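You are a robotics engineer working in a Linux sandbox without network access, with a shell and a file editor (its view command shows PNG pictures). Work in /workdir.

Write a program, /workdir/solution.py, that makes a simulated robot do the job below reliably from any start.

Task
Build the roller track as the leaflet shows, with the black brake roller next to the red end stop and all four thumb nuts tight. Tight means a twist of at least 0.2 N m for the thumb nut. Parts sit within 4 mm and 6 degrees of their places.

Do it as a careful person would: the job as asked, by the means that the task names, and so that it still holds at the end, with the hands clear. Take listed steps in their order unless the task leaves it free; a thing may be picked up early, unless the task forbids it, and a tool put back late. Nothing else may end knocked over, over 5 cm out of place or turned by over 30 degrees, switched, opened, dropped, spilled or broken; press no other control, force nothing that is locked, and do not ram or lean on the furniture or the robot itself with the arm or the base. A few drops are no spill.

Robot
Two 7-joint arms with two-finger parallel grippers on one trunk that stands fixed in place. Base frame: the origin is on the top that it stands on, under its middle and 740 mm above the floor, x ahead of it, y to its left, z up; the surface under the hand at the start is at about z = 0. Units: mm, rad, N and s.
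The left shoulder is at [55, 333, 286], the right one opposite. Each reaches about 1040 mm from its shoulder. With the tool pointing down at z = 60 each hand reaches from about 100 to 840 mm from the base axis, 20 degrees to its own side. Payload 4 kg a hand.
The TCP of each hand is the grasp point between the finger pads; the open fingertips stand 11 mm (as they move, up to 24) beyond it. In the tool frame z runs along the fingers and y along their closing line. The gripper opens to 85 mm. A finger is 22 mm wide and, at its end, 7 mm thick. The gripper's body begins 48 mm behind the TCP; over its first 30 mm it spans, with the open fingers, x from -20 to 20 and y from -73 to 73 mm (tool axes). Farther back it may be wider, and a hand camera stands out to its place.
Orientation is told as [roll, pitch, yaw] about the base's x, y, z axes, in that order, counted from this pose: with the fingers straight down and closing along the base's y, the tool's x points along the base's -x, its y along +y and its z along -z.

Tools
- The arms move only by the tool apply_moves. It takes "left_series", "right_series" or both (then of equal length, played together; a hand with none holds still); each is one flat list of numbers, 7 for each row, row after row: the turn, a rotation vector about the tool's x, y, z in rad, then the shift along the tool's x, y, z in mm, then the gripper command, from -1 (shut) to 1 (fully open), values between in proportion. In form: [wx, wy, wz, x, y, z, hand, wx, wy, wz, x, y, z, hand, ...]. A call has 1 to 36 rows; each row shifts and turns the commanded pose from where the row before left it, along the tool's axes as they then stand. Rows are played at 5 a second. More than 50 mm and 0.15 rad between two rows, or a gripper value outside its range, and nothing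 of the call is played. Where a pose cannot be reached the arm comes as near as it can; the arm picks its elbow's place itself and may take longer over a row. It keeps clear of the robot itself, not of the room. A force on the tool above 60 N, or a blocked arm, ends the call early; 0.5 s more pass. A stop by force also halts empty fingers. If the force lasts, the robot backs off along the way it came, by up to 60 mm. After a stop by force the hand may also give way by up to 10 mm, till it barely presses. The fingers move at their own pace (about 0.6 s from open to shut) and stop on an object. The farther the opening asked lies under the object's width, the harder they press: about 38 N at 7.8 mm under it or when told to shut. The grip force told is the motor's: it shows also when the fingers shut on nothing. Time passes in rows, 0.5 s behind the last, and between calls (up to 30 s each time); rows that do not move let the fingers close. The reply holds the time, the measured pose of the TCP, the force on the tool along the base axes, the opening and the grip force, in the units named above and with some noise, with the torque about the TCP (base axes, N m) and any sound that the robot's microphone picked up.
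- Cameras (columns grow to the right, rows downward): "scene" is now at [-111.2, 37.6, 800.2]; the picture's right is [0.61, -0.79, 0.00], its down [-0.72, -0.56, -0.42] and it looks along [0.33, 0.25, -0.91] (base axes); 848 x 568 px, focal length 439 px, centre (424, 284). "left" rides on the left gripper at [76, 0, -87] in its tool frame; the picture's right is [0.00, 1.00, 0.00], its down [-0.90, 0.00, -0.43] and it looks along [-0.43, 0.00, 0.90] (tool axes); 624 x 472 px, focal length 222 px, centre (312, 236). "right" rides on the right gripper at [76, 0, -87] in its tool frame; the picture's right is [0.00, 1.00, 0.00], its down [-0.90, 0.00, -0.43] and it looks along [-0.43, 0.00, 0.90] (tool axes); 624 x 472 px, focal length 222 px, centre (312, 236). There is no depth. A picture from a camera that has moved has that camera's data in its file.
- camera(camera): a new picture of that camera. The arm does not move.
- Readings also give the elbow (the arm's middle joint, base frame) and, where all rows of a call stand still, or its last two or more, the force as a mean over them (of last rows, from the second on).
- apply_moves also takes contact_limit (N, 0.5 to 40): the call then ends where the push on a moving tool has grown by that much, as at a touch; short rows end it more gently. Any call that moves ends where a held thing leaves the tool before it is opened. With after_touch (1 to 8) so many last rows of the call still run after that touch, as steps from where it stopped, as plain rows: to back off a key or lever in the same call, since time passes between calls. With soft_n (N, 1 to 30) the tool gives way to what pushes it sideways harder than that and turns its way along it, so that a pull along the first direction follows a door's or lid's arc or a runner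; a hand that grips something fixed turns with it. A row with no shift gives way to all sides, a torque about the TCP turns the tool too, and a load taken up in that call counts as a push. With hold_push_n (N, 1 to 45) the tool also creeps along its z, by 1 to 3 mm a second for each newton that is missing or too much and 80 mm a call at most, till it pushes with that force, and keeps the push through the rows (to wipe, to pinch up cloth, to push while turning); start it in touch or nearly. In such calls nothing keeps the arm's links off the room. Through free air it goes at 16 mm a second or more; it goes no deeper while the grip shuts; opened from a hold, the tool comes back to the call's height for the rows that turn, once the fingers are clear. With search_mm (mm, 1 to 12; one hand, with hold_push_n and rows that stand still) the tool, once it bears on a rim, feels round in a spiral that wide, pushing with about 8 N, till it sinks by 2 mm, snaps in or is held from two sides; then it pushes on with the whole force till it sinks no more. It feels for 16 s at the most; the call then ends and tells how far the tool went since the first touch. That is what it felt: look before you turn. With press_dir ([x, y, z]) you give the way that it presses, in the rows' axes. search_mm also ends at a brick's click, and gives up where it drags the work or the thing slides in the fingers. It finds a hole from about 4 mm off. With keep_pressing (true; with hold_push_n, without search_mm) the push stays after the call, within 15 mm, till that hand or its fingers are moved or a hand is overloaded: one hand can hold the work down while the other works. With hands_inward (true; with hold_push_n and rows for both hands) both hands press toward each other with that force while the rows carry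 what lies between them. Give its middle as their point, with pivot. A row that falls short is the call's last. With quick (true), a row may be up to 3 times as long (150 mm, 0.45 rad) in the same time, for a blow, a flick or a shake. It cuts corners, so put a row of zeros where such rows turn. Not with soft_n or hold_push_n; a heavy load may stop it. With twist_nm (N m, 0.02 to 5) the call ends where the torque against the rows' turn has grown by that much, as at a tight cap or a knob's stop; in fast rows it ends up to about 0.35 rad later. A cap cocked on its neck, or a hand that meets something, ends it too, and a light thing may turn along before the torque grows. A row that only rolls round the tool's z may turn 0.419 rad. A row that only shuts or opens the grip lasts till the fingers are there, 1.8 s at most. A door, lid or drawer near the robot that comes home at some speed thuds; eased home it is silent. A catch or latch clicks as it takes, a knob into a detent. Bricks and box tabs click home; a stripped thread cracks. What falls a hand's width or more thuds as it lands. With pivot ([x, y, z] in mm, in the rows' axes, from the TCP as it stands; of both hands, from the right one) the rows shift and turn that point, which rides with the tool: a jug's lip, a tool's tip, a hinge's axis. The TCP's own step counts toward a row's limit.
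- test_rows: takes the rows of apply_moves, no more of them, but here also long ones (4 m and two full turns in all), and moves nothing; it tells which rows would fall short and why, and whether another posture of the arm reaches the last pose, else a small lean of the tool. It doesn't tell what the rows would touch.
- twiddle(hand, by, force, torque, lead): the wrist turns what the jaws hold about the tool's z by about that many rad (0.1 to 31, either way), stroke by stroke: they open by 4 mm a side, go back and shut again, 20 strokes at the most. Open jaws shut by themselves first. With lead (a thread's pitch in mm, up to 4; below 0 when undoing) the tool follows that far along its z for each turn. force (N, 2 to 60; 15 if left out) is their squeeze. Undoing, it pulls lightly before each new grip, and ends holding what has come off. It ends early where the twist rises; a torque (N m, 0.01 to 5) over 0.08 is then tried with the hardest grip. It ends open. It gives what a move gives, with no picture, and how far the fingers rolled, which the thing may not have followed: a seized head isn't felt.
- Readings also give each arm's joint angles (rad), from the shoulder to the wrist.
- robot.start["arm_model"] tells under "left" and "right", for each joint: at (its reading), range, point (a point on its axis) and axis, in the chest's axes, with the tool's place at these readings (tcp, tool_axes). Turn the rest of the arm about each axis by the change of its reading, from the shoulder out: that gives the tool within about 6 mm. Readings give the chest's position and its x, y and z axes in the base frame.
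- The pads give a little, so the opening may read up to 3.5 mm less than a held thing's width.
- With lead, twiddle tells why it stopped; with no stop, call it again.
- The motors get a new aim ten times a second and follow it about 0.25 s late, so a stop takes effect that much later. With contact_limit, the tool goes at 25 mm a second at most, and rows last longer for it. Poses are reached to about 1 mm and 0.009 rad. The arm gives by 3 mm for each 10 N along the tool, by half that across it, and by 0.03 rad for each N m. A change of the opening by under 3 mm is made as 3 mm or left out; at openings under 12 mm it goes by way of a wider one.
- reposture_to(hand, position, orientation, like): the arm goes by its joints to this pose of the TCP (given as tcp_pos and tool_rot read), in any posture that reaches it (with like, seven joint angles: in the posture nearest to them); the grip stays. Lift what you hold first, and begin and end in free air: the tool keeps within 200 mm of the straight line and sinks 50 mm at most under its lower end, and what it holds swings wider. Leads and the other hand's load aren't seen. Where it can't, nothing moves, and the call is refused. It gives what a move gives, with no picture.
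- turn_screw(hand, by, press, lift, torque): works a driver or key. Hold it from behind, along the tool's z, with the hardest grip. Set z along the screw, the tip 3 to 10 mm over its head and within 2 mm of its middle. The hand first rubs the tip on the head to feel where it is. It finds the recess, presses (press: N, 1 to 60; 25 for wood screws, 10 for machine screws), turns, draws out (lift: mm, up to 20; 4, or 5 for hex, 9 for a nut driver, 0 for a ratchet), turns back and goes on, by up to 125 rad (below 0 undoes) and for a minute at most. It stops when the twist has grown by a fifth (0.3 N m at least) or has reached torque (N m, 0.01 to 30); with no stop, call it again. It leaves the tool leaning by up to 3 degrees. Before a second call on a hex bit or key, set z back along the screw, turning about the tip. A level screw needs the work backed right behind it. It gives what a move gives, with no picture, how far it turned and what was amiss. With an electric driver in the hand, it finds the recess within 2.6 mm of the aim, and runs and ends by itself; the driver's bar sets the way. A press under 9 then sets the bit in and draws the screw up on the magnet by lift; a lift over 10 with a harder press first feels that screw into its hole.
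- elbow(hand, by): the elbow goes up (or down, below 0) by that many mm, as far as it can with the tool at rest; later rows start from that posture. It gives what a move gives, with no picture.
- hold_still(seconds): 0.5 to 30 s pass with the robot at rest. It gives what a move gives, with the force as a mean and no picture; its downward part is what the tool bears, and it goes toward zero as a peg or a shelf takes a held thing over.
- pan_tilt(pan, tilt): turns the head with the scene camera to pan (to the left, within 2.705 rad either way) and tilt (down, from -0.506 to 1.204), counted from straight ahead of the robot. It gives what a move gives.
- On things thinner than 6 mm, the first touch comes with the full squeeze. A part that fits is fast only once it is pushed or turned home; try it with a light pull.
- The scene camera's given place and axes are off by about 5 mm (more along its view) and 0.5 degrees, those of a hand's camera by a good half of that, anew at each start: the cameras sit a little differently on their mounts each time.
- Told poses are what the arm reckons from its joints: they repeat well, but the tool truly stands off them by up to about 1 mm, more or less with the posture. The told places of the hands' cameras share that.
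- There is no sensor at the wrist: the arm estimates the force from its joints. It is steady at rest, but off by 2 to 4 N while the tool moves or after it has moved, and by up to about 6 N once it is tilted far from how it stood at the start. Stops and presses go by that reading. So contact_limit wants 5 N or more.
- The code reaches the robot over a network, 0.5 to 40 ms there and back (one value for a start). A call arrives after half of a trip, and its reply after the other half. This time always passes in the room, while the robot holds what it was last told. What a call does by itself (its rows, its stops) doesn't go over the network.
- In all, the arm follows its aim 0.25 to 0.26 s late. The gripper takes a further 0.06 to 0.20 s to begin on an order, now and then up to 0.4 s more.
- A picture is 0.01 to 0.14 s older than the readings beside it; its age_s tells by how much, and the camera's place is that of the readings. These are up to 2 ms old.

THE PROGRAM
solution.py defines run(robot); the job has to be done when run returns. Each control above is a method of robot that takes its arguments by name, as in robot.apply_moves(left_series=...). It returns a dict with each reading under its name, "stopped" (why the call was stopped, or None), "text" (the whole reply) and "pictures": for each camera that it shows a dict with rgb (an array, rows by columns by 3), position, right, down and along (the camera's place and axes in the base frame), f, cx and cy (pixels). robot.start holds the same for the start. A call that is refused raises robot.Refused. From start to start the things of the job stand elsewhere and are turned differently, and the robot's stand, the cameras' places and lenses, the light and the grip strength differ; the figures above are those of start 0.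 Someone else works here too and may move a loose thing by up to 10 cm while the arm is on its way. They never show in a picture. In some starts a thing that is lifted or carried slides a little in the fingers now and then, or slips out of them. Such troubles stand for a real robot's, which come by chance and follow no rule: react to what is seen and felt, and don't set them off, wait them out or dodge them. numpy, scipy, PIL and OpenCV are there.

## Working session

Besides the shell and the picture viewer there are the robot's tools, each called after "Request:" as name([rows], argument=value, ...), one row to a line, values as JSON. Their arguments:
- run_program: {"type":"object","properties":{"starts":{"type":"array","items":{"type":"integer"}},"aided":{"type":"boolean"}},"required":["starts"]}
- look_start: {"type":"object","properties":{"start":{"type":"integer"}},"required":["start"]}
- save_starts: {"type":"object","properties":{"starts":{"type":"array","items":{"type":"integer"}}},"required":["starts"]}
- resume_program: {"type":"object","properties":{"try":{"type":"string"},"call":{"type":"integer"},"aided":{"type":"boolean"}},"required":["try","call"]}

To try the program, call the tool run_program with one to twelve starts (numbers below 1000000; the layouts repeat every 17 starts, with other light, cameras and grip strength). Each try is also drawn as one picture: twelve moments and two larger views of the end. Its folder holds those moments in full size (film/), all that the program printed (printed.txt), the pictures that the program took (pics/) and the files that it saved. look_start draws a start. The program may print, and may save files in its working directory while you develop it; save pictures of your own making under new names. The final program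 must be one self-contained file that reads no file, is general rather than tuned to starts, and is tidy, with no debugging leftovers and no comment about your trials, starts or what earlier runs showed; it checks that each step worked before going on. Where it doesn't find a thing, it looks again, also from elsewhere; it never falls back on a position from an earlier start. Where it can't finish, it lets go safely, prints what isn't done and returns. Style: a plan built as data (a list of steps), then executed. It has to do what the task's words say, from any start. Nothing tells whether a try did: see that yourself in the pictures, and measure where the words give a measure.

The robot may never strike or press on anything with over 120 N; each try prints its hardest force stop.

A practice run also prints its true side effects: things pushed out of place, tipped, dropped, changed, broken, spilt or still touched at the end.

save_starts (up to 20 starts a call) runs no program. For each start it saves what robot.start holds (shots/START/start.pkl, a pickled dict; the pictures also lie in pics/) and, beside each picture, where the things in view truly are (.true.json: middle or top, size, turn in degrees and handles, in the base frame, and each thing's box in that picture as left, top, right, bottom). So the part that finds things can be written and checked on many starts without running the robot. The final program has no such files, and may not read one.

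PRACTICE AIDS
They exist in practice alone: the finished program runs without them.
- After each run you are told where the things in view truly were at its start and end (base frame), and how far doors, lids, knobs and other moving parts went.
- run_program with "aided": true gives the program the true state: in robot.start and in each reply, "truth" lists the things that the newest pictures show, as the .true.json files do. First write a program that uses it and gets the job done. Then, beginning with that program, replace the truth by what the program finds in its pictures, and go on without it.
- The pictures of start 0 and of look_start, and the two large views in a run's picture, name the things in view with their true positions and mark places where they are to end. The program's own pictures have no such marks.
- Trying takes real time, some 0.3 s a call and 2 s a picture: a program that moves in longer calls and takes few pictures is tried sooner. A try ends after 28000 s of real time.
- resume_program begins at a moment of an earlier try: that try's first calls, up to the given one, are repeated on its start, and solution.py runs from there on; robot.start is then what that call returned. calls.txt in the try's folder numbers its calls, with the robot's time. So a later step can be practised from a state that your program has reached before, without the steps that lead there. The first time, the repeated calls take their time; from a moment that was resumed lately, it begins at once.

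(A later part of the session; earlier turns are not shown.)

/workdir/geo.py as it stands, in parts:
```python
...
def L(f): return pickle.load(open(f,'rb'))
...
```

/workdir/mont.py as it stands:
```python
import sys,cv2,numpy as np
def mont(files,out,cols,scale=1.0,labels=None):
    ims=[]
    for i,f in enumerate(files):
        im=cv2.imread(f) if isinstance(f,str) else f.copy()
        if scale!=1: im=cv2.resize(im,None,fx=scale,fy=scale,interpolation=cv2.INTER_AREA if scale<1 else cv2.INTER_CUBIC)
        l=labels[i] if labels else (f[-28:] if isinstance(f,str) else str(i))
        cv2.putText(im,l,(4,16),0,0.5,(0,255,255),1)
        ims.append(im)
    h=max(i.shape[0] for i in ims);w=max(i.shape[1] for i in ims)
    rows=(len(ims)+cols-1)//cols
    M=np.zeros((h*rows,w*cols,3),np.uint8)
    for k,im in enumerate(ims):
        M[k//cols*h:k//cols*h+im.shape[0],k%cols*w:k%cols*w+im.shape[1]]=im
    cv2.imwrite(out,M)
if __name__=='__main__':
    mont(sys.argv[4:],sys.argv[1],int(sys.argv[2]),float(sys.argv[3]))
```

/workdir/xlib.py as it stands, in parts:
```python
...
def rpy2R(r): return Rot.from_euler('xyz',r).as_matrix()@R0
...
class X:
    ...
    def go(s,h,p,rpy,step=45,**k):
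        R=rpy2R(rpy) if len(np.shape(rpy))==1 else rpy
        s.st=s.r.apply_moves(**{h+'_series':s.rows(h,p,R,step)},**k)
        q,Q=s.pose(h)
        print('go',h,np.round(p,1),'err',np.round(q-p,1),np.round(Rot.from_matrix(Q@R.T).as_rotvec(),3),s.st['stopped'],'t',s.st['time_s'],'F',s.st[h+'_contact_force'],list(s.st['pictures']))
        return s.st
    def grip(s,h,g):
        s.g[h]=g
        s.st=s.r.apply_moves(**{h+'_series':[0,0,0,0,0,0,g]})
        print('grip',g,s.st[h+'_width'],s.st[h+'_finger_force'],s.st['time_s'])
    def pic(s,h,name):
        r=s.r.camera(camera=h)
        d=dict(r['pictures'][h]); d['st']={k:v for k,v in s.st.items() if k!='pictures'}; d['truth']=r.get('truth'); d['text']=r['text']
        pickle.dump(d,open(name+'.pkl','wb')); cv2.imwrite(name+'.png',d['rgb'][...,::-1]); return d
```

View /workdir/v/a.png

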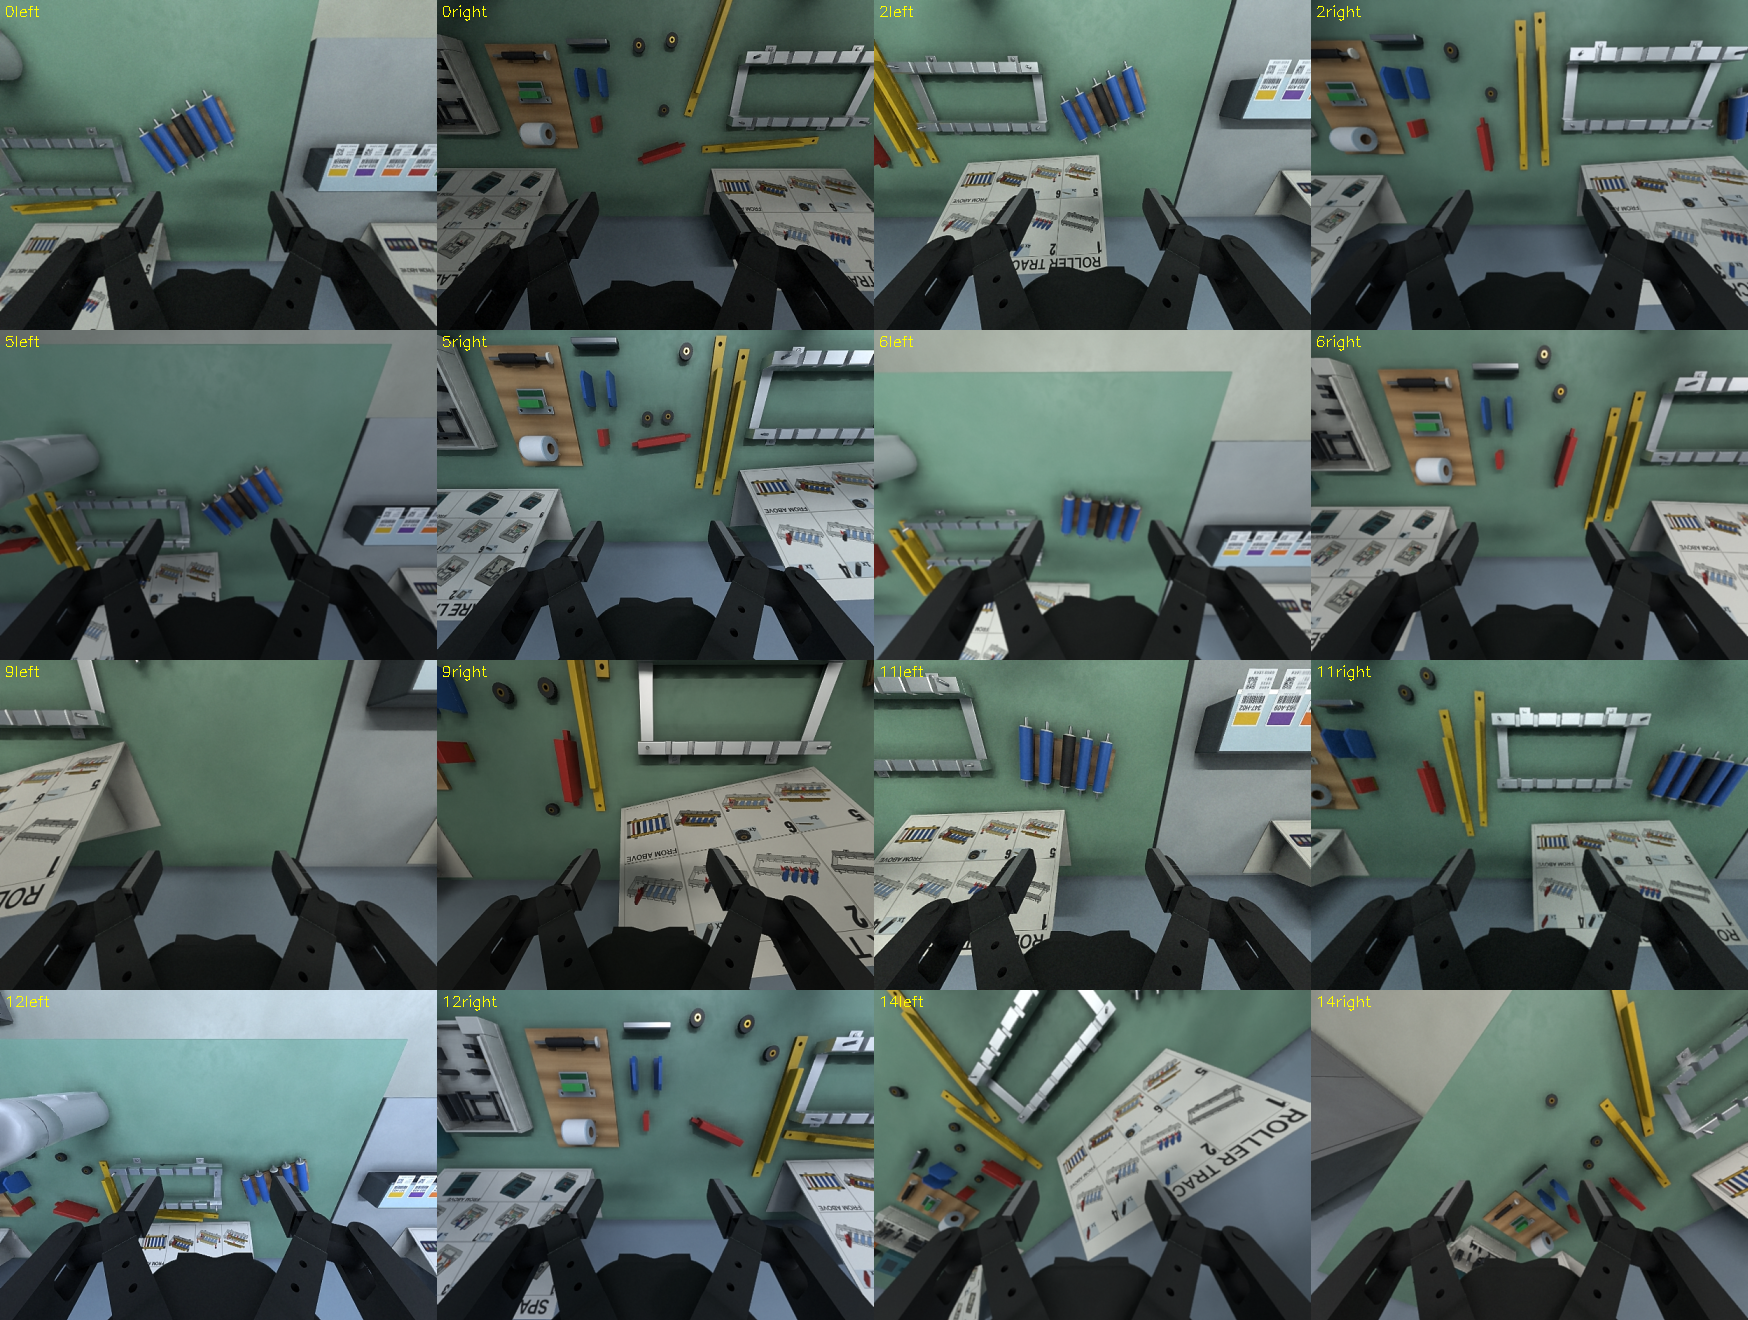

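```bash
cd /workdir; mkdir -p src; cat > src/10_base.py <<'E'
from functools import cached_property

import cv2
import numpy as np
from scipy.spatial.transform import Rotation

HANDS = ("left", "right")
UP = np.array([0.0, 0.0, 1.0])
TOOL_DOWN = np.diag([-1.0, 1.0, -1.0])


class Trouble(Exception):
    """A step did not work out."""


# ---------------------------------------------------------------- poses

def turn(vector):
    return Rotation.from_rotvec(vector).as_matrix()


def turn_vector(matrix):
    return Rotation.from_matrix(matrix).as_rotvec()


def wrap(angle):
    return (angle + np.pi) % (2 * np.pi) - np.pi


def pose(position, rotation=np.eye(3)):
    matrix = np.eye(4)
    matrix[:3, :3], matrix[:3, 3] = rotation, position
    return matrix


def flat_pose(x, y, z, yaw=0.0):
    return pose([x, y, z], turn(UP * yaw))


def tool_pose(x, y, z, yaw, lean=0.0):
    """Fingers down. The camera's side is opposite to yaw; lean swings it over the fingers."""
    return pose([x, y, z], turn(UP * yaw) @ turn([0, lean, 0]) @ TOOL_DOWN)


def inverse(matrix):
    return pose(-matrix[:3, :3].T @ matrix[:3, 3], matrix[:3, :3].T)


def apply(matrix, points):
    return np.asarray(points, float) @ matrix[:3, :3].T + matrix[:3, 3]


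def nudge(step):
    """The pose of a shift and a turn, given as six numbers."""
    return pose(step[:3], turn(step[3:6]))


def raised(matrix, by):
    return pose(UP * by) @ matrix


def heading(matrix):
    """Direction of the pose's x axis in plan."""
    return np.arctan2(matrix[1, 0], matrix[0, 0])


def tool_yaw(matrix):
    return np.arctan2(-matrix[0, 1], matrix[1, 1])


def apart(a, b):
    """Distance of two poses in plan."""
    return np.hypot(*(a[:2, 3] - b[:2, 3]))


E
cat > src/20_view.py <<'E'
# ---------------------------------------------------------------- pictures

def ramp(value, low, high):
    return np.clip((value - low) / (high - low), 0, 1)


class View:
    """A picture with its camera's pose and with colour maps that take the green mat as reference."""

    def __init__(self, picture, correction=np.eye(4), tool=None, width=None):
        axes = np.stack([picture[name] for name in ("right", "down", "along")], 1)
        self.told = pose(picture["position"], Rotation.from_matrix(axes).as_matrix())
        self.camera = self.told @ correction
        self.focal = picture["f"]
        self.centre = np.array([picture["cx"], picture["cy"]]) - 0.5
        self.rgb = np.asarray(picture["rgb"], np.float32)
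        self.shape = self.rgb.shape[:2]
        self.tool, self.width = tool, width

    def project(self, points, camera=None):
        local = apply(inverse(self.camera if camera is None else camera), points)
        return self.centre + self.focal * local[..., :2] / np.maximum(local[..., 2:], 1e-3)

    def on_level(self, pixels, z):
        plane = (np.asarray(pixels, float) - self.centre) / self.focal
        ray = np.concatenate([plane, np.ones_like(plane[..., :1])], -1) @ self.camera[:3, :3].T
        return self.camera[:3, 3] + ray * (z - self.camera[2, 3]) / np.minimum(ray[..., 2:], -1e-3)

    @staticmethod
    def sample(image, pixels):
        """Bilinear values at an array (rows, columns, 2) of pixels; zero outside the picture."""
        pixels = np.clip(pixels, -9, 9999).astype(np.float32)
        return cv2.remap(image, pixels[..., 0], pixels[..., 1], cv2.INTER_LINEAR)

    def values(self, image, points):
        return self.sample(image, self.project(points)[None])[0]

    @cached_property
    def smooth(self):
        return cv2.GaussianBlur(self.rgb, (0, 0), 0.7)

    @cached_property
    def tones(self):
        """Logarithmic redness, blueness and brightness; all three are zero on the mat."""
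        log = np.log(self.smooth + 4)
        tones = np.stack([log[..., 0] - log[..., 1], log[..., 2] - log[..., 1], log[..., 1]], -1)
        few = tones[::3, ::3].reshape(-1, 3)
        mat = np.array([-0.29, -0.12, 4.7])
        for spread in ([0.13, 0.13, 1.0], [0.06, 0.06, 0.8], [0.05, 0.05, 0.7]):
            near = (np.abs(few - mat) < spread).all(1)
            if near.sum() > 200:
                mat = np.median(few[near], 0)
        return np.moveaxis(tones - mat.astype(np.float32), -1, 0)

    @cached_property
    def free(self):
        """One where the gripper does not hide the scene."""
        free = np.ones(self.shape, np.float32)
        if self.tool is not None:
            for solid in gripper_solids(self.width):
                hull = cv2.convexHull(self.project(apply(self.tool, solid)).astype(np.float32))
                cv2.fillConvexPoly(free, np.round(hull).astype(np.int32), 0)
        return free

    @cached_property
    def mat(self):
        red, blue, light = self.tones
        return ramp(np.hypot(red, blue), 0.19, 0.11) * ramp(light, -1.6, -1.2)

    @cached_property
    def neutral(self):
        red, blue, _ = self.tones
        return ramp(np.hypot(red - 0.24, blue - 0.16), 0.21, 0.12)

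    @cached_property
    def metal(self):
        return self.neutral * ramp(self.tones[2], -0.7, -0.4)

    @cached_property
    def black(self):
        return self.neutral * ramp(self.tones[2], -0.15, -0.5)

    @cached_property
    def yellow(self):
        red, blue, _ = self.tones
        return ramp(blue, -0.2, -0.5) * ramp(red, 0.85, 0.65) * ramp(red, 0.1, 0.25)

    @cached_property
    def red(self):
        return ramp(self.tones[0], 0.6, 0.9)

    @cached_property
    def blue(self):
        return ramp(self.tones[1], 0.33, 0.5) * ramp(self.tones[0], 0.3, 0.15)


E
cat > src/15_shapes.py <<'E'
# ---------------------------------------------------------------- the kit (mm)

def box(x0, x1, y0, y1, z0, z1):
    return np.array([[x, y, z] for x in (x0, x1) for y in (y0, y1) for z in (z0, z1)], float)


def rod(radius, start, end, axis):
    """Corners of a cylinder along the x (0) or z (2) axis."""
    angles = np.linspace(0, 2 * np.pi, 32, endpoint=False)
    rim = radius * np.stack([np.cos(angles), np.sin(angles)], 1)
    return np.vstack([np.insert(rim, axis, at, 1) for at in (start, end)])


def grid(xs, ys, zs):
    return np.array([[x, y, z] for x in xs for y in ys for z in zs], float)


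# The frame's x runs toward the end stop; its origin is on the table.
BAR_Y, BAR_TOP, BAR_END = 68.0, 40.0, 170.0
SLOTS = (-125.0, -75.0, -25.0, 25.0, 75.0, 115.0)
STUD_X, STUD_TOP = 152.0, 62.0
TEETH = list(zip([-BAR_END] + [x + 5.2 for x in SLOTS], [x - 5.2 for x in SLOTS] + [BAR_END]))
FRAME_TOPS = [box(x0, x1, y - 10, y + 10, BAR_TOP, BAR_TOP)[::2]
              for x0, x1 in TEETH for y in (-BAR_Y, BAR_Y)]


def gripper_solids(width):
    half = width / 2
    tip = 11 + 13.5 * np.sqrt(max(0, 1 - (width / 85.5) ** 2))
    solids = [box(-36, 36, -42, 42, -100, -60), box(-22, 22, -30, 30, -100, -48)]
    for side in (-1, 1):
        solids.append(box(-12, 12, side * (half - 1), side * (half + 9), tip - 40, tip + 1))
        solids.append(np.vstack([box(-20, 20, side * (half - 2), side * (half + 32), tip - 56, tip - 38),
                                 box(-20, 20, side * 4, side * 60, -85, -80)]))
    return solids


E
cat > src/30_search.py <<'E'
# ---------------------------------------------------------------- coarse search in plan

CELL = 4.0
PLAN_X, PLAN_Y = np.arange(-200, 900, CELL), np.arange(-900, 1150, CELL)


def plan_map(view, image, z):
    """The image as seen from above on the level z; rows are x and columns y."""
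    x, y = np.meshgrid(PLAN_X, PLAN_Y, indexing="ij")
    pixels = view.project(np.stack([x, y, np.full_like(x, z)], -1))
    return view.sample(image * view.free, pixels)


def best_places(layers, yaws, count=1, spacing=30.0):
    """Slide and turn a pattern over plan maps. A layer is (map, points, weight)."""
    reach = int(max(np.hypot(*points[:, :2].T).max() for _, points, _ in layers) / CELL) + 2
    best = np.full(layers[0][0].shape, -9.0, np.float32)
    best_yaw = np.zeros_like(best)
    for yaw in yaws:
        score = 0
        for image, points, weight in layers:
            cells = np.round(apply(flat_pose(0, 0, 0, yaw), points)[:, :2] / CELL).astype(int) + reach
            kernel = np.zeros((2 * reach + 1,) * 2, np.float32)
            np.add.at(kernel, tuple(cells.T), weight / len(points))
            score = score + cv2.filter2D(image, -1, kernel, borderType=cv2.BORDER_CONSTANT)
        best_yaw[score > best] = yaw
        best = np.maximum(best, score)
    places = []
    for _ in range(count):
        i, j = np.unravel_index(best.argmax(), best.shape)
        places.append((float(best[i, j]), flat_pose(PLAN_X[i], PLAN_Y[j], 0, float(best_yaw[i, j]))))
        cv2.circle(best, (int(j), int(i)), int(spacing / CELL), -9.0, -1)
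    return places


def evidence(views, image_of, z):
    """Mean of a colour map over the views that show each cell of the level z."""
    total = sum(plan_map(view, image_of(view), z) for view in views)
    seen = sum(plan_map(view, np.ones(view.shape, np.float32), z) for view in views)
    return total / np.maximum(seen, 1)


def search_frame(views):
    along = np.arange(-165, 166, 3)
    bars = grid(along, (-74, -68, -62, 62, 68, 74), [0])
    beside = np.vstack([grid(along, (-96, -90, 90, 96), [0]), grid(along[14:-14], (-44, -38, 38, 44), [0]),
                        grid((-190, -184, 184, 190), np.arange(-78, 79, 3), [0])])
    grey = evidence(views, lambda view: view.metal - view.mat, BAR_TOP)
    return best_places([(grey, bars, 0.5), (grey, beside, -0.5)], np.radians(np.arange(0, 180, 2)))[0]


def search_leaflet(views, frame):
    """The middle of the leaflet's lower edge; its x points away from the frame."""
    along = np.arange(-205, 206, 4)
    pale = evidence(views, lambda view: view.metal - view.mat, 0)
    x, y = np.meshgrid(PLAN_X - frame[0, 3], PLAN_Y - frame[1, 3], indexing="ij")
    pale[np.hypot(x, y) > 600] = 0
    layers = [(pale, grid((4, 10, 16), along, [0]), 0.4), (pale, grid((-16, -10, -4), along, [0]), -0.4),
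              (pale, grid((4, 10), (-202, -196, -190, 190, 196, 202), [0]), 0.1),
              (pale, grid((0, 6), (-232, -226, -220, 220, 226, 232), [0]), -0.1)]
    across = heading(frame) + np.pi / 2
    if np.cos(across - np.arctan2(frame[1, 3], frame[0, 3] + 300)) < 0:
        across += np.pi
    return best_places(layers, across + np.radians(np.arange(-44, 45, 2)))[0]


E
cat > build.py <<'E'
import glob,sys
t=''.join(open(f).read() for f in sorted(glob.glob('src/*.py'))).rstrip()+'\n'
open('sol.py','w').write(t)
if len(sys.argv)>1:
    open('solution.py','w').write(t+''.join('\n\n'+open(f).read() for f in sys.argv[1:] if f!='final'))
E
python3 build.py; cat > t1.py <<'E'
from sol import *
import pickle,json,time
def T(st,h): return pose(st[h+'_tcp_pos'],Rotation.from_euler('xyz',st[h+'_tool_rot']).as_matrix()@TOOL_DOWN)
F={}
for s in range(17):
    st=pickle.load(open(f'shots/{s}/start.pkl','rb'));t=time.time()
    V=[View(st['pictures']['scene'])]+[View(st['pictures'][h],tool=T(st,h),width=85) for h in HANDS]
    sc,f=search_frame(V);sl,l=search_leaflet(V,f)
    F[s]=(f,l)
    tr=[x for c in('scene','left','right') for x in json.load(open(f'shots/{s}/pics/000_{c}.true.json'))['things'] if x['name']=='leaflet']
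    studs=apply(f,grid((-152,152),(-68,68),[0]))
    print(s,f'{sc:.2f}',f[:2,3],round(np.degrees(heading(f))),f'leaf {sl:.2f}',apply(l,[96,0,0])[:2].round(),round(np.degrees(wrap(heading(l)))),tr[0]['centre'][:2] if tr else '',tr[0]['yaw']+90 if tr else '',
      'gap',(-apply(inverse(l),studs)[:,0]).min().round(),'L',np.hypot(*(studs[:,:2]-[60,330]).T).round(),'R',np.hypot(*(studs[:,:2]-[60,-330]).T).round(),f'{time.time()-t:.1f}s')
pickle.dump(F,open('frames.pkl','wb'))
E
python3 t1.py
```

```text
0 0.78 [300. 368.] 90 leaf 0.76 [620. 392.] 0   gap 156.0 L [328. 206. 362. 256.] R [627. 572. 904. 867.] 2.2s
1 0.83 [ 304. -128.] 90 leaf 0.89 [579. -97.] -8 [581.0, -93.0] -9.0 gap 84.0 L [685. 635. 437. 353.] R [316. 183. 472. 395.] 2.1s
2 0.91 [304. 264.] 90 leaf 0.84 [576. 379.] 4 [576.0, 383.0] 4.0 gap 105.0 L [381. 280. 324. 196.] R [541. 476. 809. 766.] 2.0s
3 0.91 [300.  68.] 90 leaf 0.95 [587.  26.] -6 [592.0, 33.0] -7.0 gap 111.0 L [516. 448. 327. 204.] R [394. 300. 630. 576.] 2.0s
4 0.85 [308. 420.] 90 leaf 0.82 [564. 495.] 2   gap 89.0 L [322. 190. 398. 302.] R [676. 625. 956. 920.] 2.0s
5 0.77 [256. 412.] 90 leaf 0.95 [504. 471.] 4   gap 77.0 L [273. 146. 353. 267.] R [646. 604. 932. 903.] 2.0s
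6 0.83 [300. 460.] 90 leaf 0.91 [608. 577.] -2   gap 134.0 L [309. 173. 418. 330.] R [708. 661. 991. 958.] 2.1s
7 0.92 [304. 172.] 90 leaf 0.89 [569. 211.] 14 [564.0, 217.0] 13.0 gap 68.0 L [440. 356. 312. 176.] R [469. 392. 725. 677.] 2.0s
8 0.89 [304. 276.] 90 leaf 0.89 [576. 313.] -2 [573.0, 303.0] -3.0 gap 101.0 L [374. 271. 327. 201.] R [551. 487. 820. 778.] 2.0s
9 0.87 [304.  68.] 90 leaf 0.90 [549.  71.] 14 [547.0, 77.0] 13.0 gap 40.0 L [518. 450. 331. 208.] R [397. 302. 632. 577.] 2.0s
10 0.88 [308.  76.] 90 leaf 0.73 [564. 104.] 0 [560.0, 98.0] -1.0 gap 92.0 L [514. 444. 332. 207.] R [405. 311. 641. 586.] 2.0s
11 0.83 [300.  76.] 90 leaf 0.82 [592. 207.] 2 [592.0, 201.0] 2.0 gap 127.0 L [510. 441. 324. 200.] R [399. 307. 637. 584.] 2.0s
12 0.56 [304. 512.] 92 leaf 0.66 [596. 596.] 0   gap 123.0 L [319. 183. 455. 373.] R [ 762.  711. 1042. 1006.] 2.0s
13 0.84 [248.  28.] 90 leaf 0.92 [556.  64.] 0 [559.0, 61.0] 1.0 gap 144.0 L [521. 470. 297. 192.] R [329. 238. 571. 524.] 2.0s
14 0.86 [ 308. -160.] 134 leaf 0.94 [525.  67.] 44 [523.0, 67.0] 45.0 gap 150.0 L [683. 715. 384. 438.] R [417. 305. 378. 250.] 2.1s
15 0.92 [ 300. -156.] 134 leaf 0.95 [513.  83.] 44 [515.0, 77.0] 45.0 gap 155.0 L [675. 708. 377. 432.] R [410. 297. 378. 251.] 2.1s
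16 0.66 [304. -32.] 90 leaf 0.79 [612. -44.] 0 [611.0, -45.0] 1.0 gap 144.0 L [601. 543. 376. 274.] R [344. 229. 548. 483.] 2.1s
```

```bash
cd /workdir; python3 - <<'E'
from geo import *
np.set_printoptions(precision=4,suppress=True,linewidth=200)
for n in 'leaf0 leaf1 leaf3 fr0 fr1 fr2 fr3 fr4 fr5 ro0 st0 nu0 st1'.split():
    c=L(f'runs/003_start13/{n}.pkl');h='right' if n[:2] in('st','nu') else 'left';st=c['st'];R=rpy2R(st[h+'_tool_rot'])
    print(n,np.round(R.T@(c['position']-st[h+'_tcp_pos']),1),R.T@c['along'],R.T@c['right'],st[h+'_tool_rot'])
E
cat xlib.py > solution.py; cat >> solution.py <<'E'
def run(robot):
    x=X(robot)
    x.go('right',[150,-700,350],[0,0,0.3])
    for p,r in (([380,60,150],[0,0,0.5]),([300,-20,110],[0,0.2,1.57])):
        for i in range(4): x.go('left',p,r)
        for i in range(2):
            x.st=robot.apply_moves(left_series=[0,0,0,0,0,0,1]); print('zero',x.st['left_tcp_pos'],x.st['left_tool_rot'],x.st['time_s'])
        for i in range(4):
            x.st=robot.apply_moves(left_series=[0,0,0.002,0.3,0,0,1]); print('step',x.st['left_tcp_pos'],x.st['left_tool_rot'])
    x.st=robot.apply_moves(left_series=[0,0,0.14,40,0,0,1]); print('both',x.st['left_tcp_pos'],x.st['left_tool_rot'])
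    r=robot.test_rows(left_series=[0,0,0,0,0,-50,1]); print({k:v for k,v in r.items()})
    r=robot.test_rows(left_series=[0,0,0,0,0,-50,1, 0,0,0,0,500,0,1, 0,0,0,0,-100,0,1]); print(r)
    r=robot.test_rows(left_series=[0,0,0,0,0,-50,1, 0,0,0,0,-200,0,1]); print(r)
    r=robot.test_rows(left_series=[0,0,0,0,0,-50,1, 0,0,3,0,0,0,1, 0,0,3,0,0,0,1]); print(r)
    r=robot.test_rows(left_series=[0,0,0,0,0,200,1]); print(r)
    k=0
    for p,r in (([260,20,170],[0,0.3,1.0]),([260,20,170],[0,0.3,2.2]),([260,20,170],[0,0.3,3.14]),([260,100,110],[0,0.,3.14]),([260,20,170],[0,0.3,4.2]),([290,-60,110],[0,0.,4.0])):
        x.go('left',p,r); x.st=robot.hold_still(seconds=0.5); x.pic('left',f'cal{k}'); k+=1
        print(x.st['left_joint angles'])
    for w in (50,36,28,16,10):
        x.grip('left',w/42.5-1); x.pic('left',f'w{w}')
E
```

```text
leaf0 [ 76.5   0.2 -86.3] [-0.4309  0.0011  0.9023] [-0.      1.     -0.0014] [-0.004, -0.696, -0.002]
leaf1 [ 76.3   0.5 -86.3] [-0.4293  0.0006  0.9031] [ 0.0006  1.     -0.0003] [0.002, -0.607, -0.002]
leaf3 [ 76.5   0.8 -86.5] [-0.4292 -0.0018  0.9032] [-0.0012  1.      0.0014] [0.0, -0.599, 0.002]
fr0 [ 76.1   0.3 -86.3] [-0.4277 -0.0003  0.904 ] [-0.0008  1.      0.    ] [0.002, -0.007, -0.003]
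fr1 [ 76.    0.2 -86.2] [-0.4285  0.0008  0.9035] [-0.0004  1.     -0.0011] [-0.004, 0.308, 0.0]
fr2 [ 76.4   0.7 -86.7] [-0.4284  0.0001  0.9036] [-0.0006  1.     -0.0004] [-0.003, -0.004, -0.002]
fr3 [ 76.2   0.3 -86.8] [-0.4291  0.0004  0.9033] [ 0.0002  1.     -0.0002] [0.002, 0.003, 0.0]
fr4 [ 76.2   0.2 -86.3] [-0.4293 -0.      0.9031] [-0.0005  1.     -0.0002] [0.002, 0.003, 0.0]
fr5 [ 76.    0.5 -86.3] [-0.43   -0.0013  0.9028] [-0.0007  1.      0.001 ] [0.004, 0.002, 0.002]
ro0 [ 76.3   0.1 -85.9] [-0.4301  0.0019  0.9028] [ 0.      1.     -0.0021] [-0.011, 0.0, -0.003]
st0 [ 76.6   1.2 -86.7] [-0.4299  0.0005  0.9029] [ 0.0002  1.     -0.0005] [0.0, 0.0, 0.0]
nu0 [ 76.5   1.  -86.6] [-0.4298 -0.0006  0.9029] [-0.0002  1.      0.0006] [0.0, 0.0, 0.0]
st1 [ 75.1   0.2 -86.7] [-0.4301  0.002   0.9028] [ 0.0003  1.     -0.0021] [0.003, -0.003, 1.541]
```

Request:
run_program(starts=[13])

```text
start 13: the program ran to its end; ended at 46 s after 55 calls; force stops 0; side effects: none; picture: runs/005_start13/film.png
truly, at the start (base frame, mm): track roller middle [296.0, 423.0, 22.0], turned 99.0 degrees; track roller middle [303.0, 380.0, 22.0], turned 99.0 degrees; track roller middle [317.0, 295.0, 22.0], turned 99.0 degrees; track roller middle [324.0, 253.0, 22.0], turned 99.0 degrees; brake roller middle [309.0, 343.0, 22.0], turned 99.0 degrees; end stop middle [410.0, -323.0, 26.0], turned -91.0 degrees; guide rail middle [217.0, -187.0, 16.0], turned -4.0 degrees; guide rail middle [351.0, -252.0, 16.0], turned -2.0 degrees; thumb nut middle [12.0, -216.0, 8.0], turned -61.0 degrees; thumb nut middle [145.0, -283.0, 8.0], turned 163.0 degrees; thumb nut middle [161.0, -351.0, 8.0], turned 99.0 degrees; thumb nut middle [265.0, -345.0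, 8.0], turned 106.0 degrees; leaflet middle [559.0, 61.0, 133.0], turned -89.0 degrees; roller rest middle [310.0, 340.0, 6.0], turned -81.0 degrees
truly, at the end (base frame, mm): track roller middle [296.0, 423.0, 22.0], turned 99.0 degrees; track roller middle [303.0, 380.0, 22.0], turned 99.0 degrees; track roller middle [317.0, 295.0, 22.0], turned 99.0 degrees; track roller middle [324.0, 253.0, 22.0], turned 99.0 degrees; brake roller middle [309.0, 343.0, 22.0], turned 99.0 degrees; end stop middle [410.0, -323.0, 26.0], turned -91.0 degrees; guide rail middle [217.0, -187.0, 16.0], turned -4.0 degrees; guide rail middle [351.0, -252.0, 16.0], turned -2.0 degrees; thumb nut middle [12.0, -216.0, 8.0], turned -61.0 degrees; thumb nut middle [145.0, -283.0, 8.0], turned 163.0 degrees; thumb nut middle [161.0, -351.0, 8.0], turned 99.0 degrees; thumb nut middle [265.0, -345.0, 8.0], turned 106.0 degrees; leaflet middle [559.0, 61.0, 133.0], turned -89.0 degrees; roll guide middle [235.0, -525.0, 27.0], turned -90.0 degrees; platen roller middle [179.0, -652.0, 17.0], turned 0.0 degrees; print head middle [255.0, -655.0, 19.0], turned -90.0 degrees
0.202, 1.571]
step [300.4, -21.9, 110.3] [0.0, 0.203, 1.562]
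step [300.3, -21.8, 110.2] [0.0, 0.203, 1.562]
step [300.4, -21.8, 110.2] [0.0, 0.203, 1.562]
both [299.8, -61.4, 117.8] [-0.028, 0.197, 1.416]
{'stopped': None, 'text': 'every row is in reach', 'every row is in reach': '', 'pictures': {}}
{'stopped': None, 'text': "left hand would fall short: row 2, 3 (row 2: the arm would meet the robot's body; short by 268.0 mm and 0.0 rad; no clear posture reaches the last pose from here; it does with the tool turned by [-0.087, -0.506, 0.105] rad about the base axes)", 'left hand would fall short': "row 2, 3 (row 2: the arm would meet the robot's body; short by 268.0 mm and 0.0 rad; no clear posture reaches the last pose from here; it does with the tool turned by [-0.087, -0.506, 0.105] rad about the base axes)", 'pictures': {}}
{'stopped': None, 'text': 'every row is in reach', 'every row is in reach': '', 'pictures': {}}
{'stopped': None, 'text': 'left hand would fall short: row 3 (row 3: joint 6, 7 at its end (1 is at the shoulder); short by 1.0 mm and 2.478 rad; another posture of the arm reaches the last pose)', 'left hand would fall short': 'row 3 (row 3: joint 6, 7 at its end (1 is at the shoulder); short by 1.0 mm and 2.478 rad; another posture of the arm reaches the last pose)', 'pictures': {}}
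{'stopped': None, 'text': 'every row is in reach', 'every row is in reach': '', 'pictures': {}}
go left [260  20 170] err [0.  0.2 0.3] [-0.01  -0.007  0.005] None t 25.8 F [0.5, -0.8, 1.2] []
[0.024, 0.463, -0.965, 2.056, 0.143, 0.7, 1.117]
go left [260  20 170] err [-0.4  0.5  0.5] [-0.     0.003 -0.002] None t 29.2 F [0.4, -1.7, -0.8] []
[0.778, 0.178, -0.262, 2.243, 0.168, 0.435, -0.225]
go left [260  20 170] err [-0.2 -0.1  0. ] [0. 0. 0.] None t 32.4 F [0.0, -0.2, -2.0] []
[1.436, 0.262, 0.253, 2.117, 0.34, 0.686, -1.447]
go left [260 100 110] err [-0.3 -0.9 -0.5] [-0.002 -0.005  0.003] None t 34.7 F [-1.0, -1.9, 0.2] []
[0.857, 0.326, 0.0, 2.246, 0.009, 0.564, -0.866]
go left [260  20 170] err [0.2 0.6 0.4] [ 0.002 -0.006  0.001] None t 37.9 F [0.8, 0.0, -2.1] []
[1.543, 0.461, 0.492, 1.845, 0.051, 1.049, -2.162]
go left [290 -60 110] err [-0.4 -1.  -0.6] [ 0.     0.004 -0.002] None t 40.1 F [0.4, 0.2, -0.6] []
[1.22, 0.578, 0.274, 1.78, -0.211, 0.81, -1.702]
grip 0.17647058823529416 50.4 0.0 42.3
grip -0.15294117647058825 36.4 0.1 43.2
grip -0.3411764705882353 28.3 0.1 44.4
grip -0.6235294117647059 16.5 0.0 45.4
grip -0.7647058823529411 10.4 0.0 46.4
```

```bash
cd /workdir; head -24 runs/005_start13/printed.txt | cut -c1-120; python3 mont.py v/a.png 3 .9 runs/005_start13/{cal0,cal2,w50,w36,w28,w10}.png
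```

```text
go right [ 150 -700  350] err [ 56.3 115.  -13.4] [-0.001 -0.003 -0.064] None t 6.5 F [1.9, -1.2, -0.7] []
go left [380  60 150] err [-0.1  0.1 -0.2] [0.008 0.004 0.004] None t 8.5 F [0.8, 0.8, -0.9] []
go left [380  60 150] err [-0.3 -0.3  0. ] [-0.01  -0.004 -0.003] None t 9.2 F [0.3, 0.1, -0.6] []
go left [380  60 150] err [0.1 0.5 0.2] [-0.001 -0.003 -0.004] None t 9.9 F [0.0, 0.1, -0.4] []
go left [380  60 150] err [ 0.3 -0.1  0.3] [0.005 0.005 0.003] None t 10.7 F [0.2, 0.4, -0.7] []
zero [380.1, 59.7, 150.6] [0.005, 0.002, 0.503] 11.4
zero [380.1, 59.7, 150.6] [0.005, 0.002, 0.503] 12.1
step [380.1, 59.7, 150.5] [0.005, 0.002, 0.503]
step [378.9, 59.7, 150.4] [0.005, 0.002, 0.503]
step [379.0, 59.7, 150.5] [0.005, 0.002, 0.503]
step [379.0, 59.8, 150.4] [0.005, 0.002, 0.494]
go left [300 -20 110] err [-0.1 -0.9  0.6] [-0.001 -0.     0.003] None t 17.1 F [1.0, 0.4, -1.3] []
go left [300 -20 110] err [ 0.4  0.4 -0.9] [-0.003  0.     0.001] None t 17.9 F [1.2, -0.1, -0.8] []
go left [300 -20 110] err [-0.7  0.5  0.6] [ 0.006 -0.     0.001] None t 18.6 F [1.5, -0.5, -1.5] []
go left [300 -20 110] err [ 0.5 -1.1  0.3] [-0.002  0.     0.001] None t 19.3 F [1.7, -0.7, -1.3] []
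zero [300.4, -21.0, 110.1] [0.0, 0.202, 1.571] 20.0
zero [300.4, -21.0, 110.1] [0.0, 0.202, 1.571] 20.8
step [300.4, -21.0, 110.1] [0.0, 0.202, 1.571]
step [300.4, -21.9, 110.3] [0.0, 0.203, 1.562]
step [300.3, -21.8, 110.2] [0.0, 0.203, 1.562]
step [300.4, -21.8, 110.2] [0.0, 0.203, 1.562]
both [299.8, -61.4, 117.8] [-0.028, 0.197, 1.416]
{'stopped': None, 'text': 'every row is in reach', 'every row is in reach': '', 'pictures': {}}
{'stopped': None, 'text': "left hand would fall short: row 2, 3 (row 2: the arm would meet the robot's body; short by 26
```

View /workdir/v/a.png

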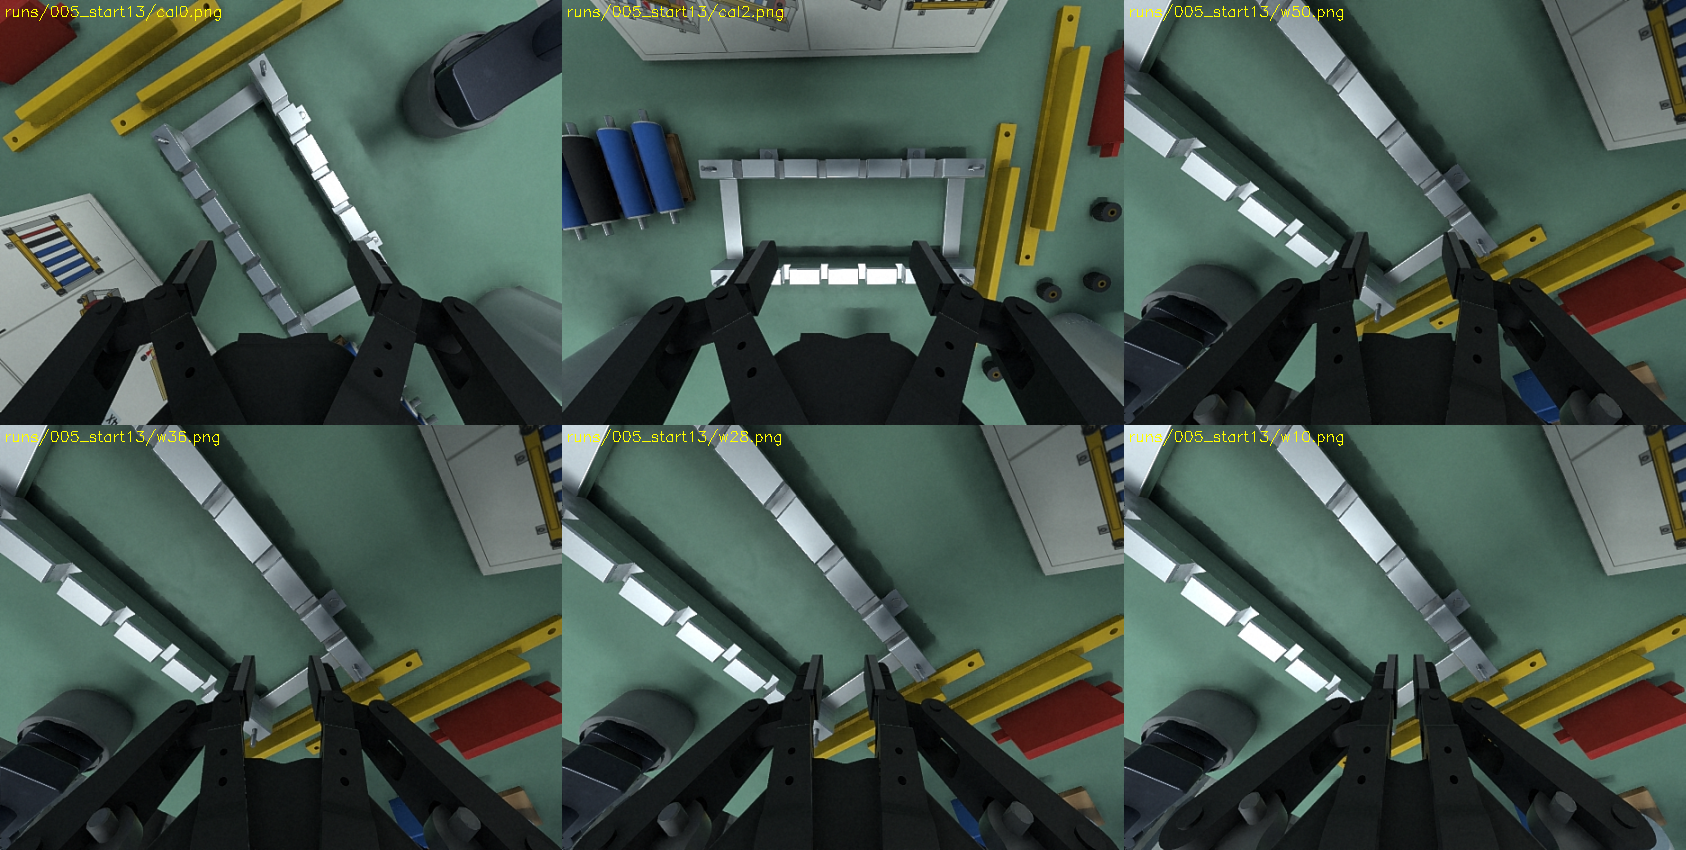

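```bash
cd /workdir; cat xlib.py > solution.py; cat >> solution.py <<'E'
def run(robot):
    x=X(robot)
    x.go('right',[400,-400,350],[0,0,0.5])
    h='left'
    p,R=x.pose(h); C=[p,R]
    def play(tag,rows,**k):
        for r in rows:
            C[0]=C[0]+C[1]@np.array(r[3:6],float); C[1]=C[1]@Rot.from_rotvec(r[:3]).as_matrix()
        x.st=robot.apply_moves(left_series=[float(v) for r in rows for v in list(r)+[1]],**k); show(tag)
    def show(tag):
        q,Q=x.pose(h)
        print(f'{tag:10s}',np.round(C[1].T@(q-C[0]),1),np.round(1000*Rot.from_matrix(C[1].T@Q).as_rotvec()).astype(int),x.st['time_s'])
    Z=[0]*6
    for trial in range(3):
        play('far',[[0,0,-.1,15 if trial==0 else -5,-25 if trial==0 else 10,20 if trial==0 else 0]]*8)
        play('zero',[Z,Z])
        play('dz10',[[0,0,0,0,0,10]])
        play('yawwig',[[0,0,.04,0,0,0],[0,0,-.04,0,0,0]])
        play('wig2',[[0,0,.04,0,0,-4],Z,Z,[0,0,-.04,0,0,4]])
        play('wig3',[[0,0,.02,0,0,-2.4],Z,Z,[0,0,-.02,0,0,2.4]])
        play('slow',[[0,0,0,0,0,10]],contact_limit=8)
        play('slow2',[[0,0,0,0,0,2]]*5,contact_limit=8)
        play('up',[[0,0,0,0,0,-30]])
        for i in range(6): play('y.002',[[0,0,.002,0,0,0]])
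        for i in range(4): play('y.002z',[[0,0,.002,0,0,3]])
        for i in range(4): play('x.4',[[0,0,0,.4,0,0]])
        play('up',[[0,0,0,0,0,-12]])
        x.st=robot.hold_still(seconds=2); show('hold')
E
```

```text
(no output)
```

Request:
run_program(starts=[13])

```text
start 13: the program ran to its end; ended at 75 s after 76 calls; force stops 0; side effects: none; picture: runs/006_start13/film.png
truly, at the start (base frame, mm): track roller middle [296.0, 423.0, 22.0], turned 99.0 degrees; track roller middle [303.0, 380.0, 22.0], turned 99.0 degrees; track roller middle [317.0, 295.0, 22.0], turned 99.0 degrees; track roller middle [324.0, 253.0, 22.0], turned 99.0 degrees; brake roller middle [309.0, 343.0, 22.0], turned 99.0 degrees; end stop middle [410.0, -323.0, 26.0], turned -91.0 degrees; guide rail middle [217.0, -187.0, 16.0], turned -4.0 degrees; guide rail middle [351.0, -252.0, 16.0], turned -2.0 degrees; thumb nut middle [12.0, -216.0, 8.0], turned -61.0 degrees; thumb nut middle [145.0, -283.0, 8.0], turned 163.0 degrees; thumb nut middle [161.0, -351.0, 8.0], turned 99.0 degrees; thumb nut middle [265.0, -345.0, 8.0], turned 106.0 degrees; leaflet middle [559.0, 61.0, 133.0], turned -89.0 degrees; roller rest middle [310.0, 340.0, 6.0], turned -81.0 degrees
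truly, at the end (base frame, mm): track roller middle [296.0, 423.0, 22.0], turned 99.0 degrees; track roller middle [303.0, 380.0, 22.0], turned 99.0 degrees; track roller middle [317.0, 295.0, 22.0], turned 99.0 degrees; track roller middle [324.0, 253.0, 22.0], turned 99.0 degrees; brake roller middle [309.0, 343.0, 22.0], turned 99.0 degrees; end stop middle [410.0, -323.0, 26.0], turned -91.0 degrees; guide rail middle [217.0, -187.0, 16.0], turned -4.0 degrees; guide rail middle [351.0, -252.0, 16.0], turned -2.0 degrees; thumb nut middle [12.0, -216.0, 8.0], turned -61.0 degrees; thumb nut middle [145.0, -283.0, 8.0], turned 163.0 degrees; thumb nut middle [161.0, -351.0, 8.0], turned 99.0 degrees; thumb nut middle [265.0, -345.0, 8.0], turned 106.0 degrees; roller rest middle [310.0, 340.0, 6.0], turned -81.0 degrees; leaflet middle [559.0, 61.0, 133.0], turned -89.0 degrees; network card middle [330.0, -500.0, 26.0], turned -90.0 degrees; roll guide middle [235.0, -475.0, 27.0], turned -90.0 degrees
3  0.3  0.3] [2 2 1] 19.6
y.002z     [-0.3  0.1 -0.2] [ 2  2 -1] 20.4
y.002z     [-0.3  0.5  0. ] [ 0  2 -3] 21.1
x.4        [-0.7  0.4  0. ] [ 2  2 -3] 21.8
x.4        [0.3 0.3 0.1] [ 2  2 -3] 22.5
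x.4        [-0.2  0.2  0. ] [ 2  2 -3] 23.2
x.4        [-0.5  0.3  0. ] [ 2  2 -3] 24.0
up         [-0.7  0.8 -0.4] [ 2  2 -3] 24.7
hold       [-0.3  0.9  0.1] [ 2  2 -3] 27.2
far        [ 0.2  0.3 -0.5] [ 3  2 -1] 29.5
zero       [ 0.3  0.4 -0.3] [2 2 1] 30.4
dz10       [-0.   0.4 -0.1] [2 2 1] 31.3
yawwig     [-0.   0.5  0.1] [2 2 2] 32.2
wig2       [-0.1  0.5  0.1] [2 0 2] 33.5
wig3       [-0.1  0.4 -0.2] [2 0 1] 34.9
slow       [-0.   0.   0.1] [ 2  0 -1] 35.8
slow2      [-0.2  0.5  0.2] [2 0 0] 37.3
up         [-0.   0.3 -0.1] [ 4  2 -1] 38.0
y.002      [-0.   0.3 -0.2] [ 2  0 -3] 38.8
y.002      [-0.   0.3 -0.1] [ 2  0 -5] 39.5
y.002      [-0.   0.3 -0.2] [ 2  0 -7] 40.2
y.002      [-0.   0.3 -0.2] [2 0 2] 41.0
y.002      [-0.   0.3 -0.1] [ 2  0 -2] 41.7
y.002      [ 0.   0.3 -0.2] [ 2  0 -4] 42.4
y.002z     [0.1 0.3 0.2] [ 2  0 -6] 43.1
y.002z     [ 0.   0.1 -0.3] [2 0 2] 43.9
y.002z     [-0.4  0.3 -0.2] [2 0 0] 44.6
y.002z     [-0.4  0.  -0.4] [ 2  0 -2] 45.3
x.4        [-0.8  0.  -0.6] [ 2  0 -3] 46.0
x.4        [-0.1  0.  -0.7] [ 2  0 -2] 46.8
x.4        [-0.6  0.  -0.6] [ 1  0 -4] 47.5
x.4        [ 0.3 -0.1 -0.4] [ 1  0 -2] 48.2
up         [ 0.   0.5 -0.7] [ 1  2 -2] 48.9
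hold       [-0.2  0.4 -0.3] [ 2  0 -4] 51.5
far        [-0.4  0.1  0. ] [2 2 0] 53.6
zero       [-0.3 -0.2  0.1] [2 0 4] 54.5
dz10       [-0.7  0.6  0. ] [0 0 4] 55.2
yawwig     [-0.6 -0.   0.2] [2 0 1] 56.1
wig2       [-0.5 -0.   0.5] [2 0 1] 57.5
wig3       [-0.9 -0.1  0.1] [1 0 3] 58.8
slow       [-0.2 -0.1  0.1] [ 1 -2  3] 59.7
slow2      [-0.3  0.1 -0.1] [ 1 -2  3] 61.2
up         [-0.6  0.1 -0.2] [2 2 1] 62.0
y.002      [-0.5  0.3  0.2] [2 0 1] 62.7
y.002      [-0.6  0.3  0.3] [ 2  0 -1] 63.4
y.002      [-0.6  0.3  0.2] [ 2  0 -3] 64.2
y.002      [-0.6  0.3  0.2] [ 2  0 -5] 64.9
y.002      [-0.6  0.2  0.3] [2 0 1] 65.6
y.002      [-0.6  0.3  0.3] [ 2  0 -1] 66.3
y.002z     [-0.1  0.3 -0.4] [ 2  0 -3] 67.0
y.002z     [-0.6  0.2  0. ] [ 2 -2 -5] 67.8
y.002z     [-0.6  0.1 -0.2] [ 2  0 -7] 68.5
y.002z     [-0.4  0.3 -0.6] [ 2 -2  0] 69.2
x.4        [-0.7  0.2 -0.7] [2 0 0] 70.0
x.4        [ 0.5  0.1 -0.6] [2 0 0] 70.7
x.4        [-0.1  0.1 -0.5] [2 0 0] 71.4
x.4        [-0.5  0.1 -0.5] [2 0 0] 72.1
up         [-0.5  0.3 -0.4] [2 0 0] 72.8
hold       [-0.5  0.5 -0.3] [2 0 0] 75.4
```

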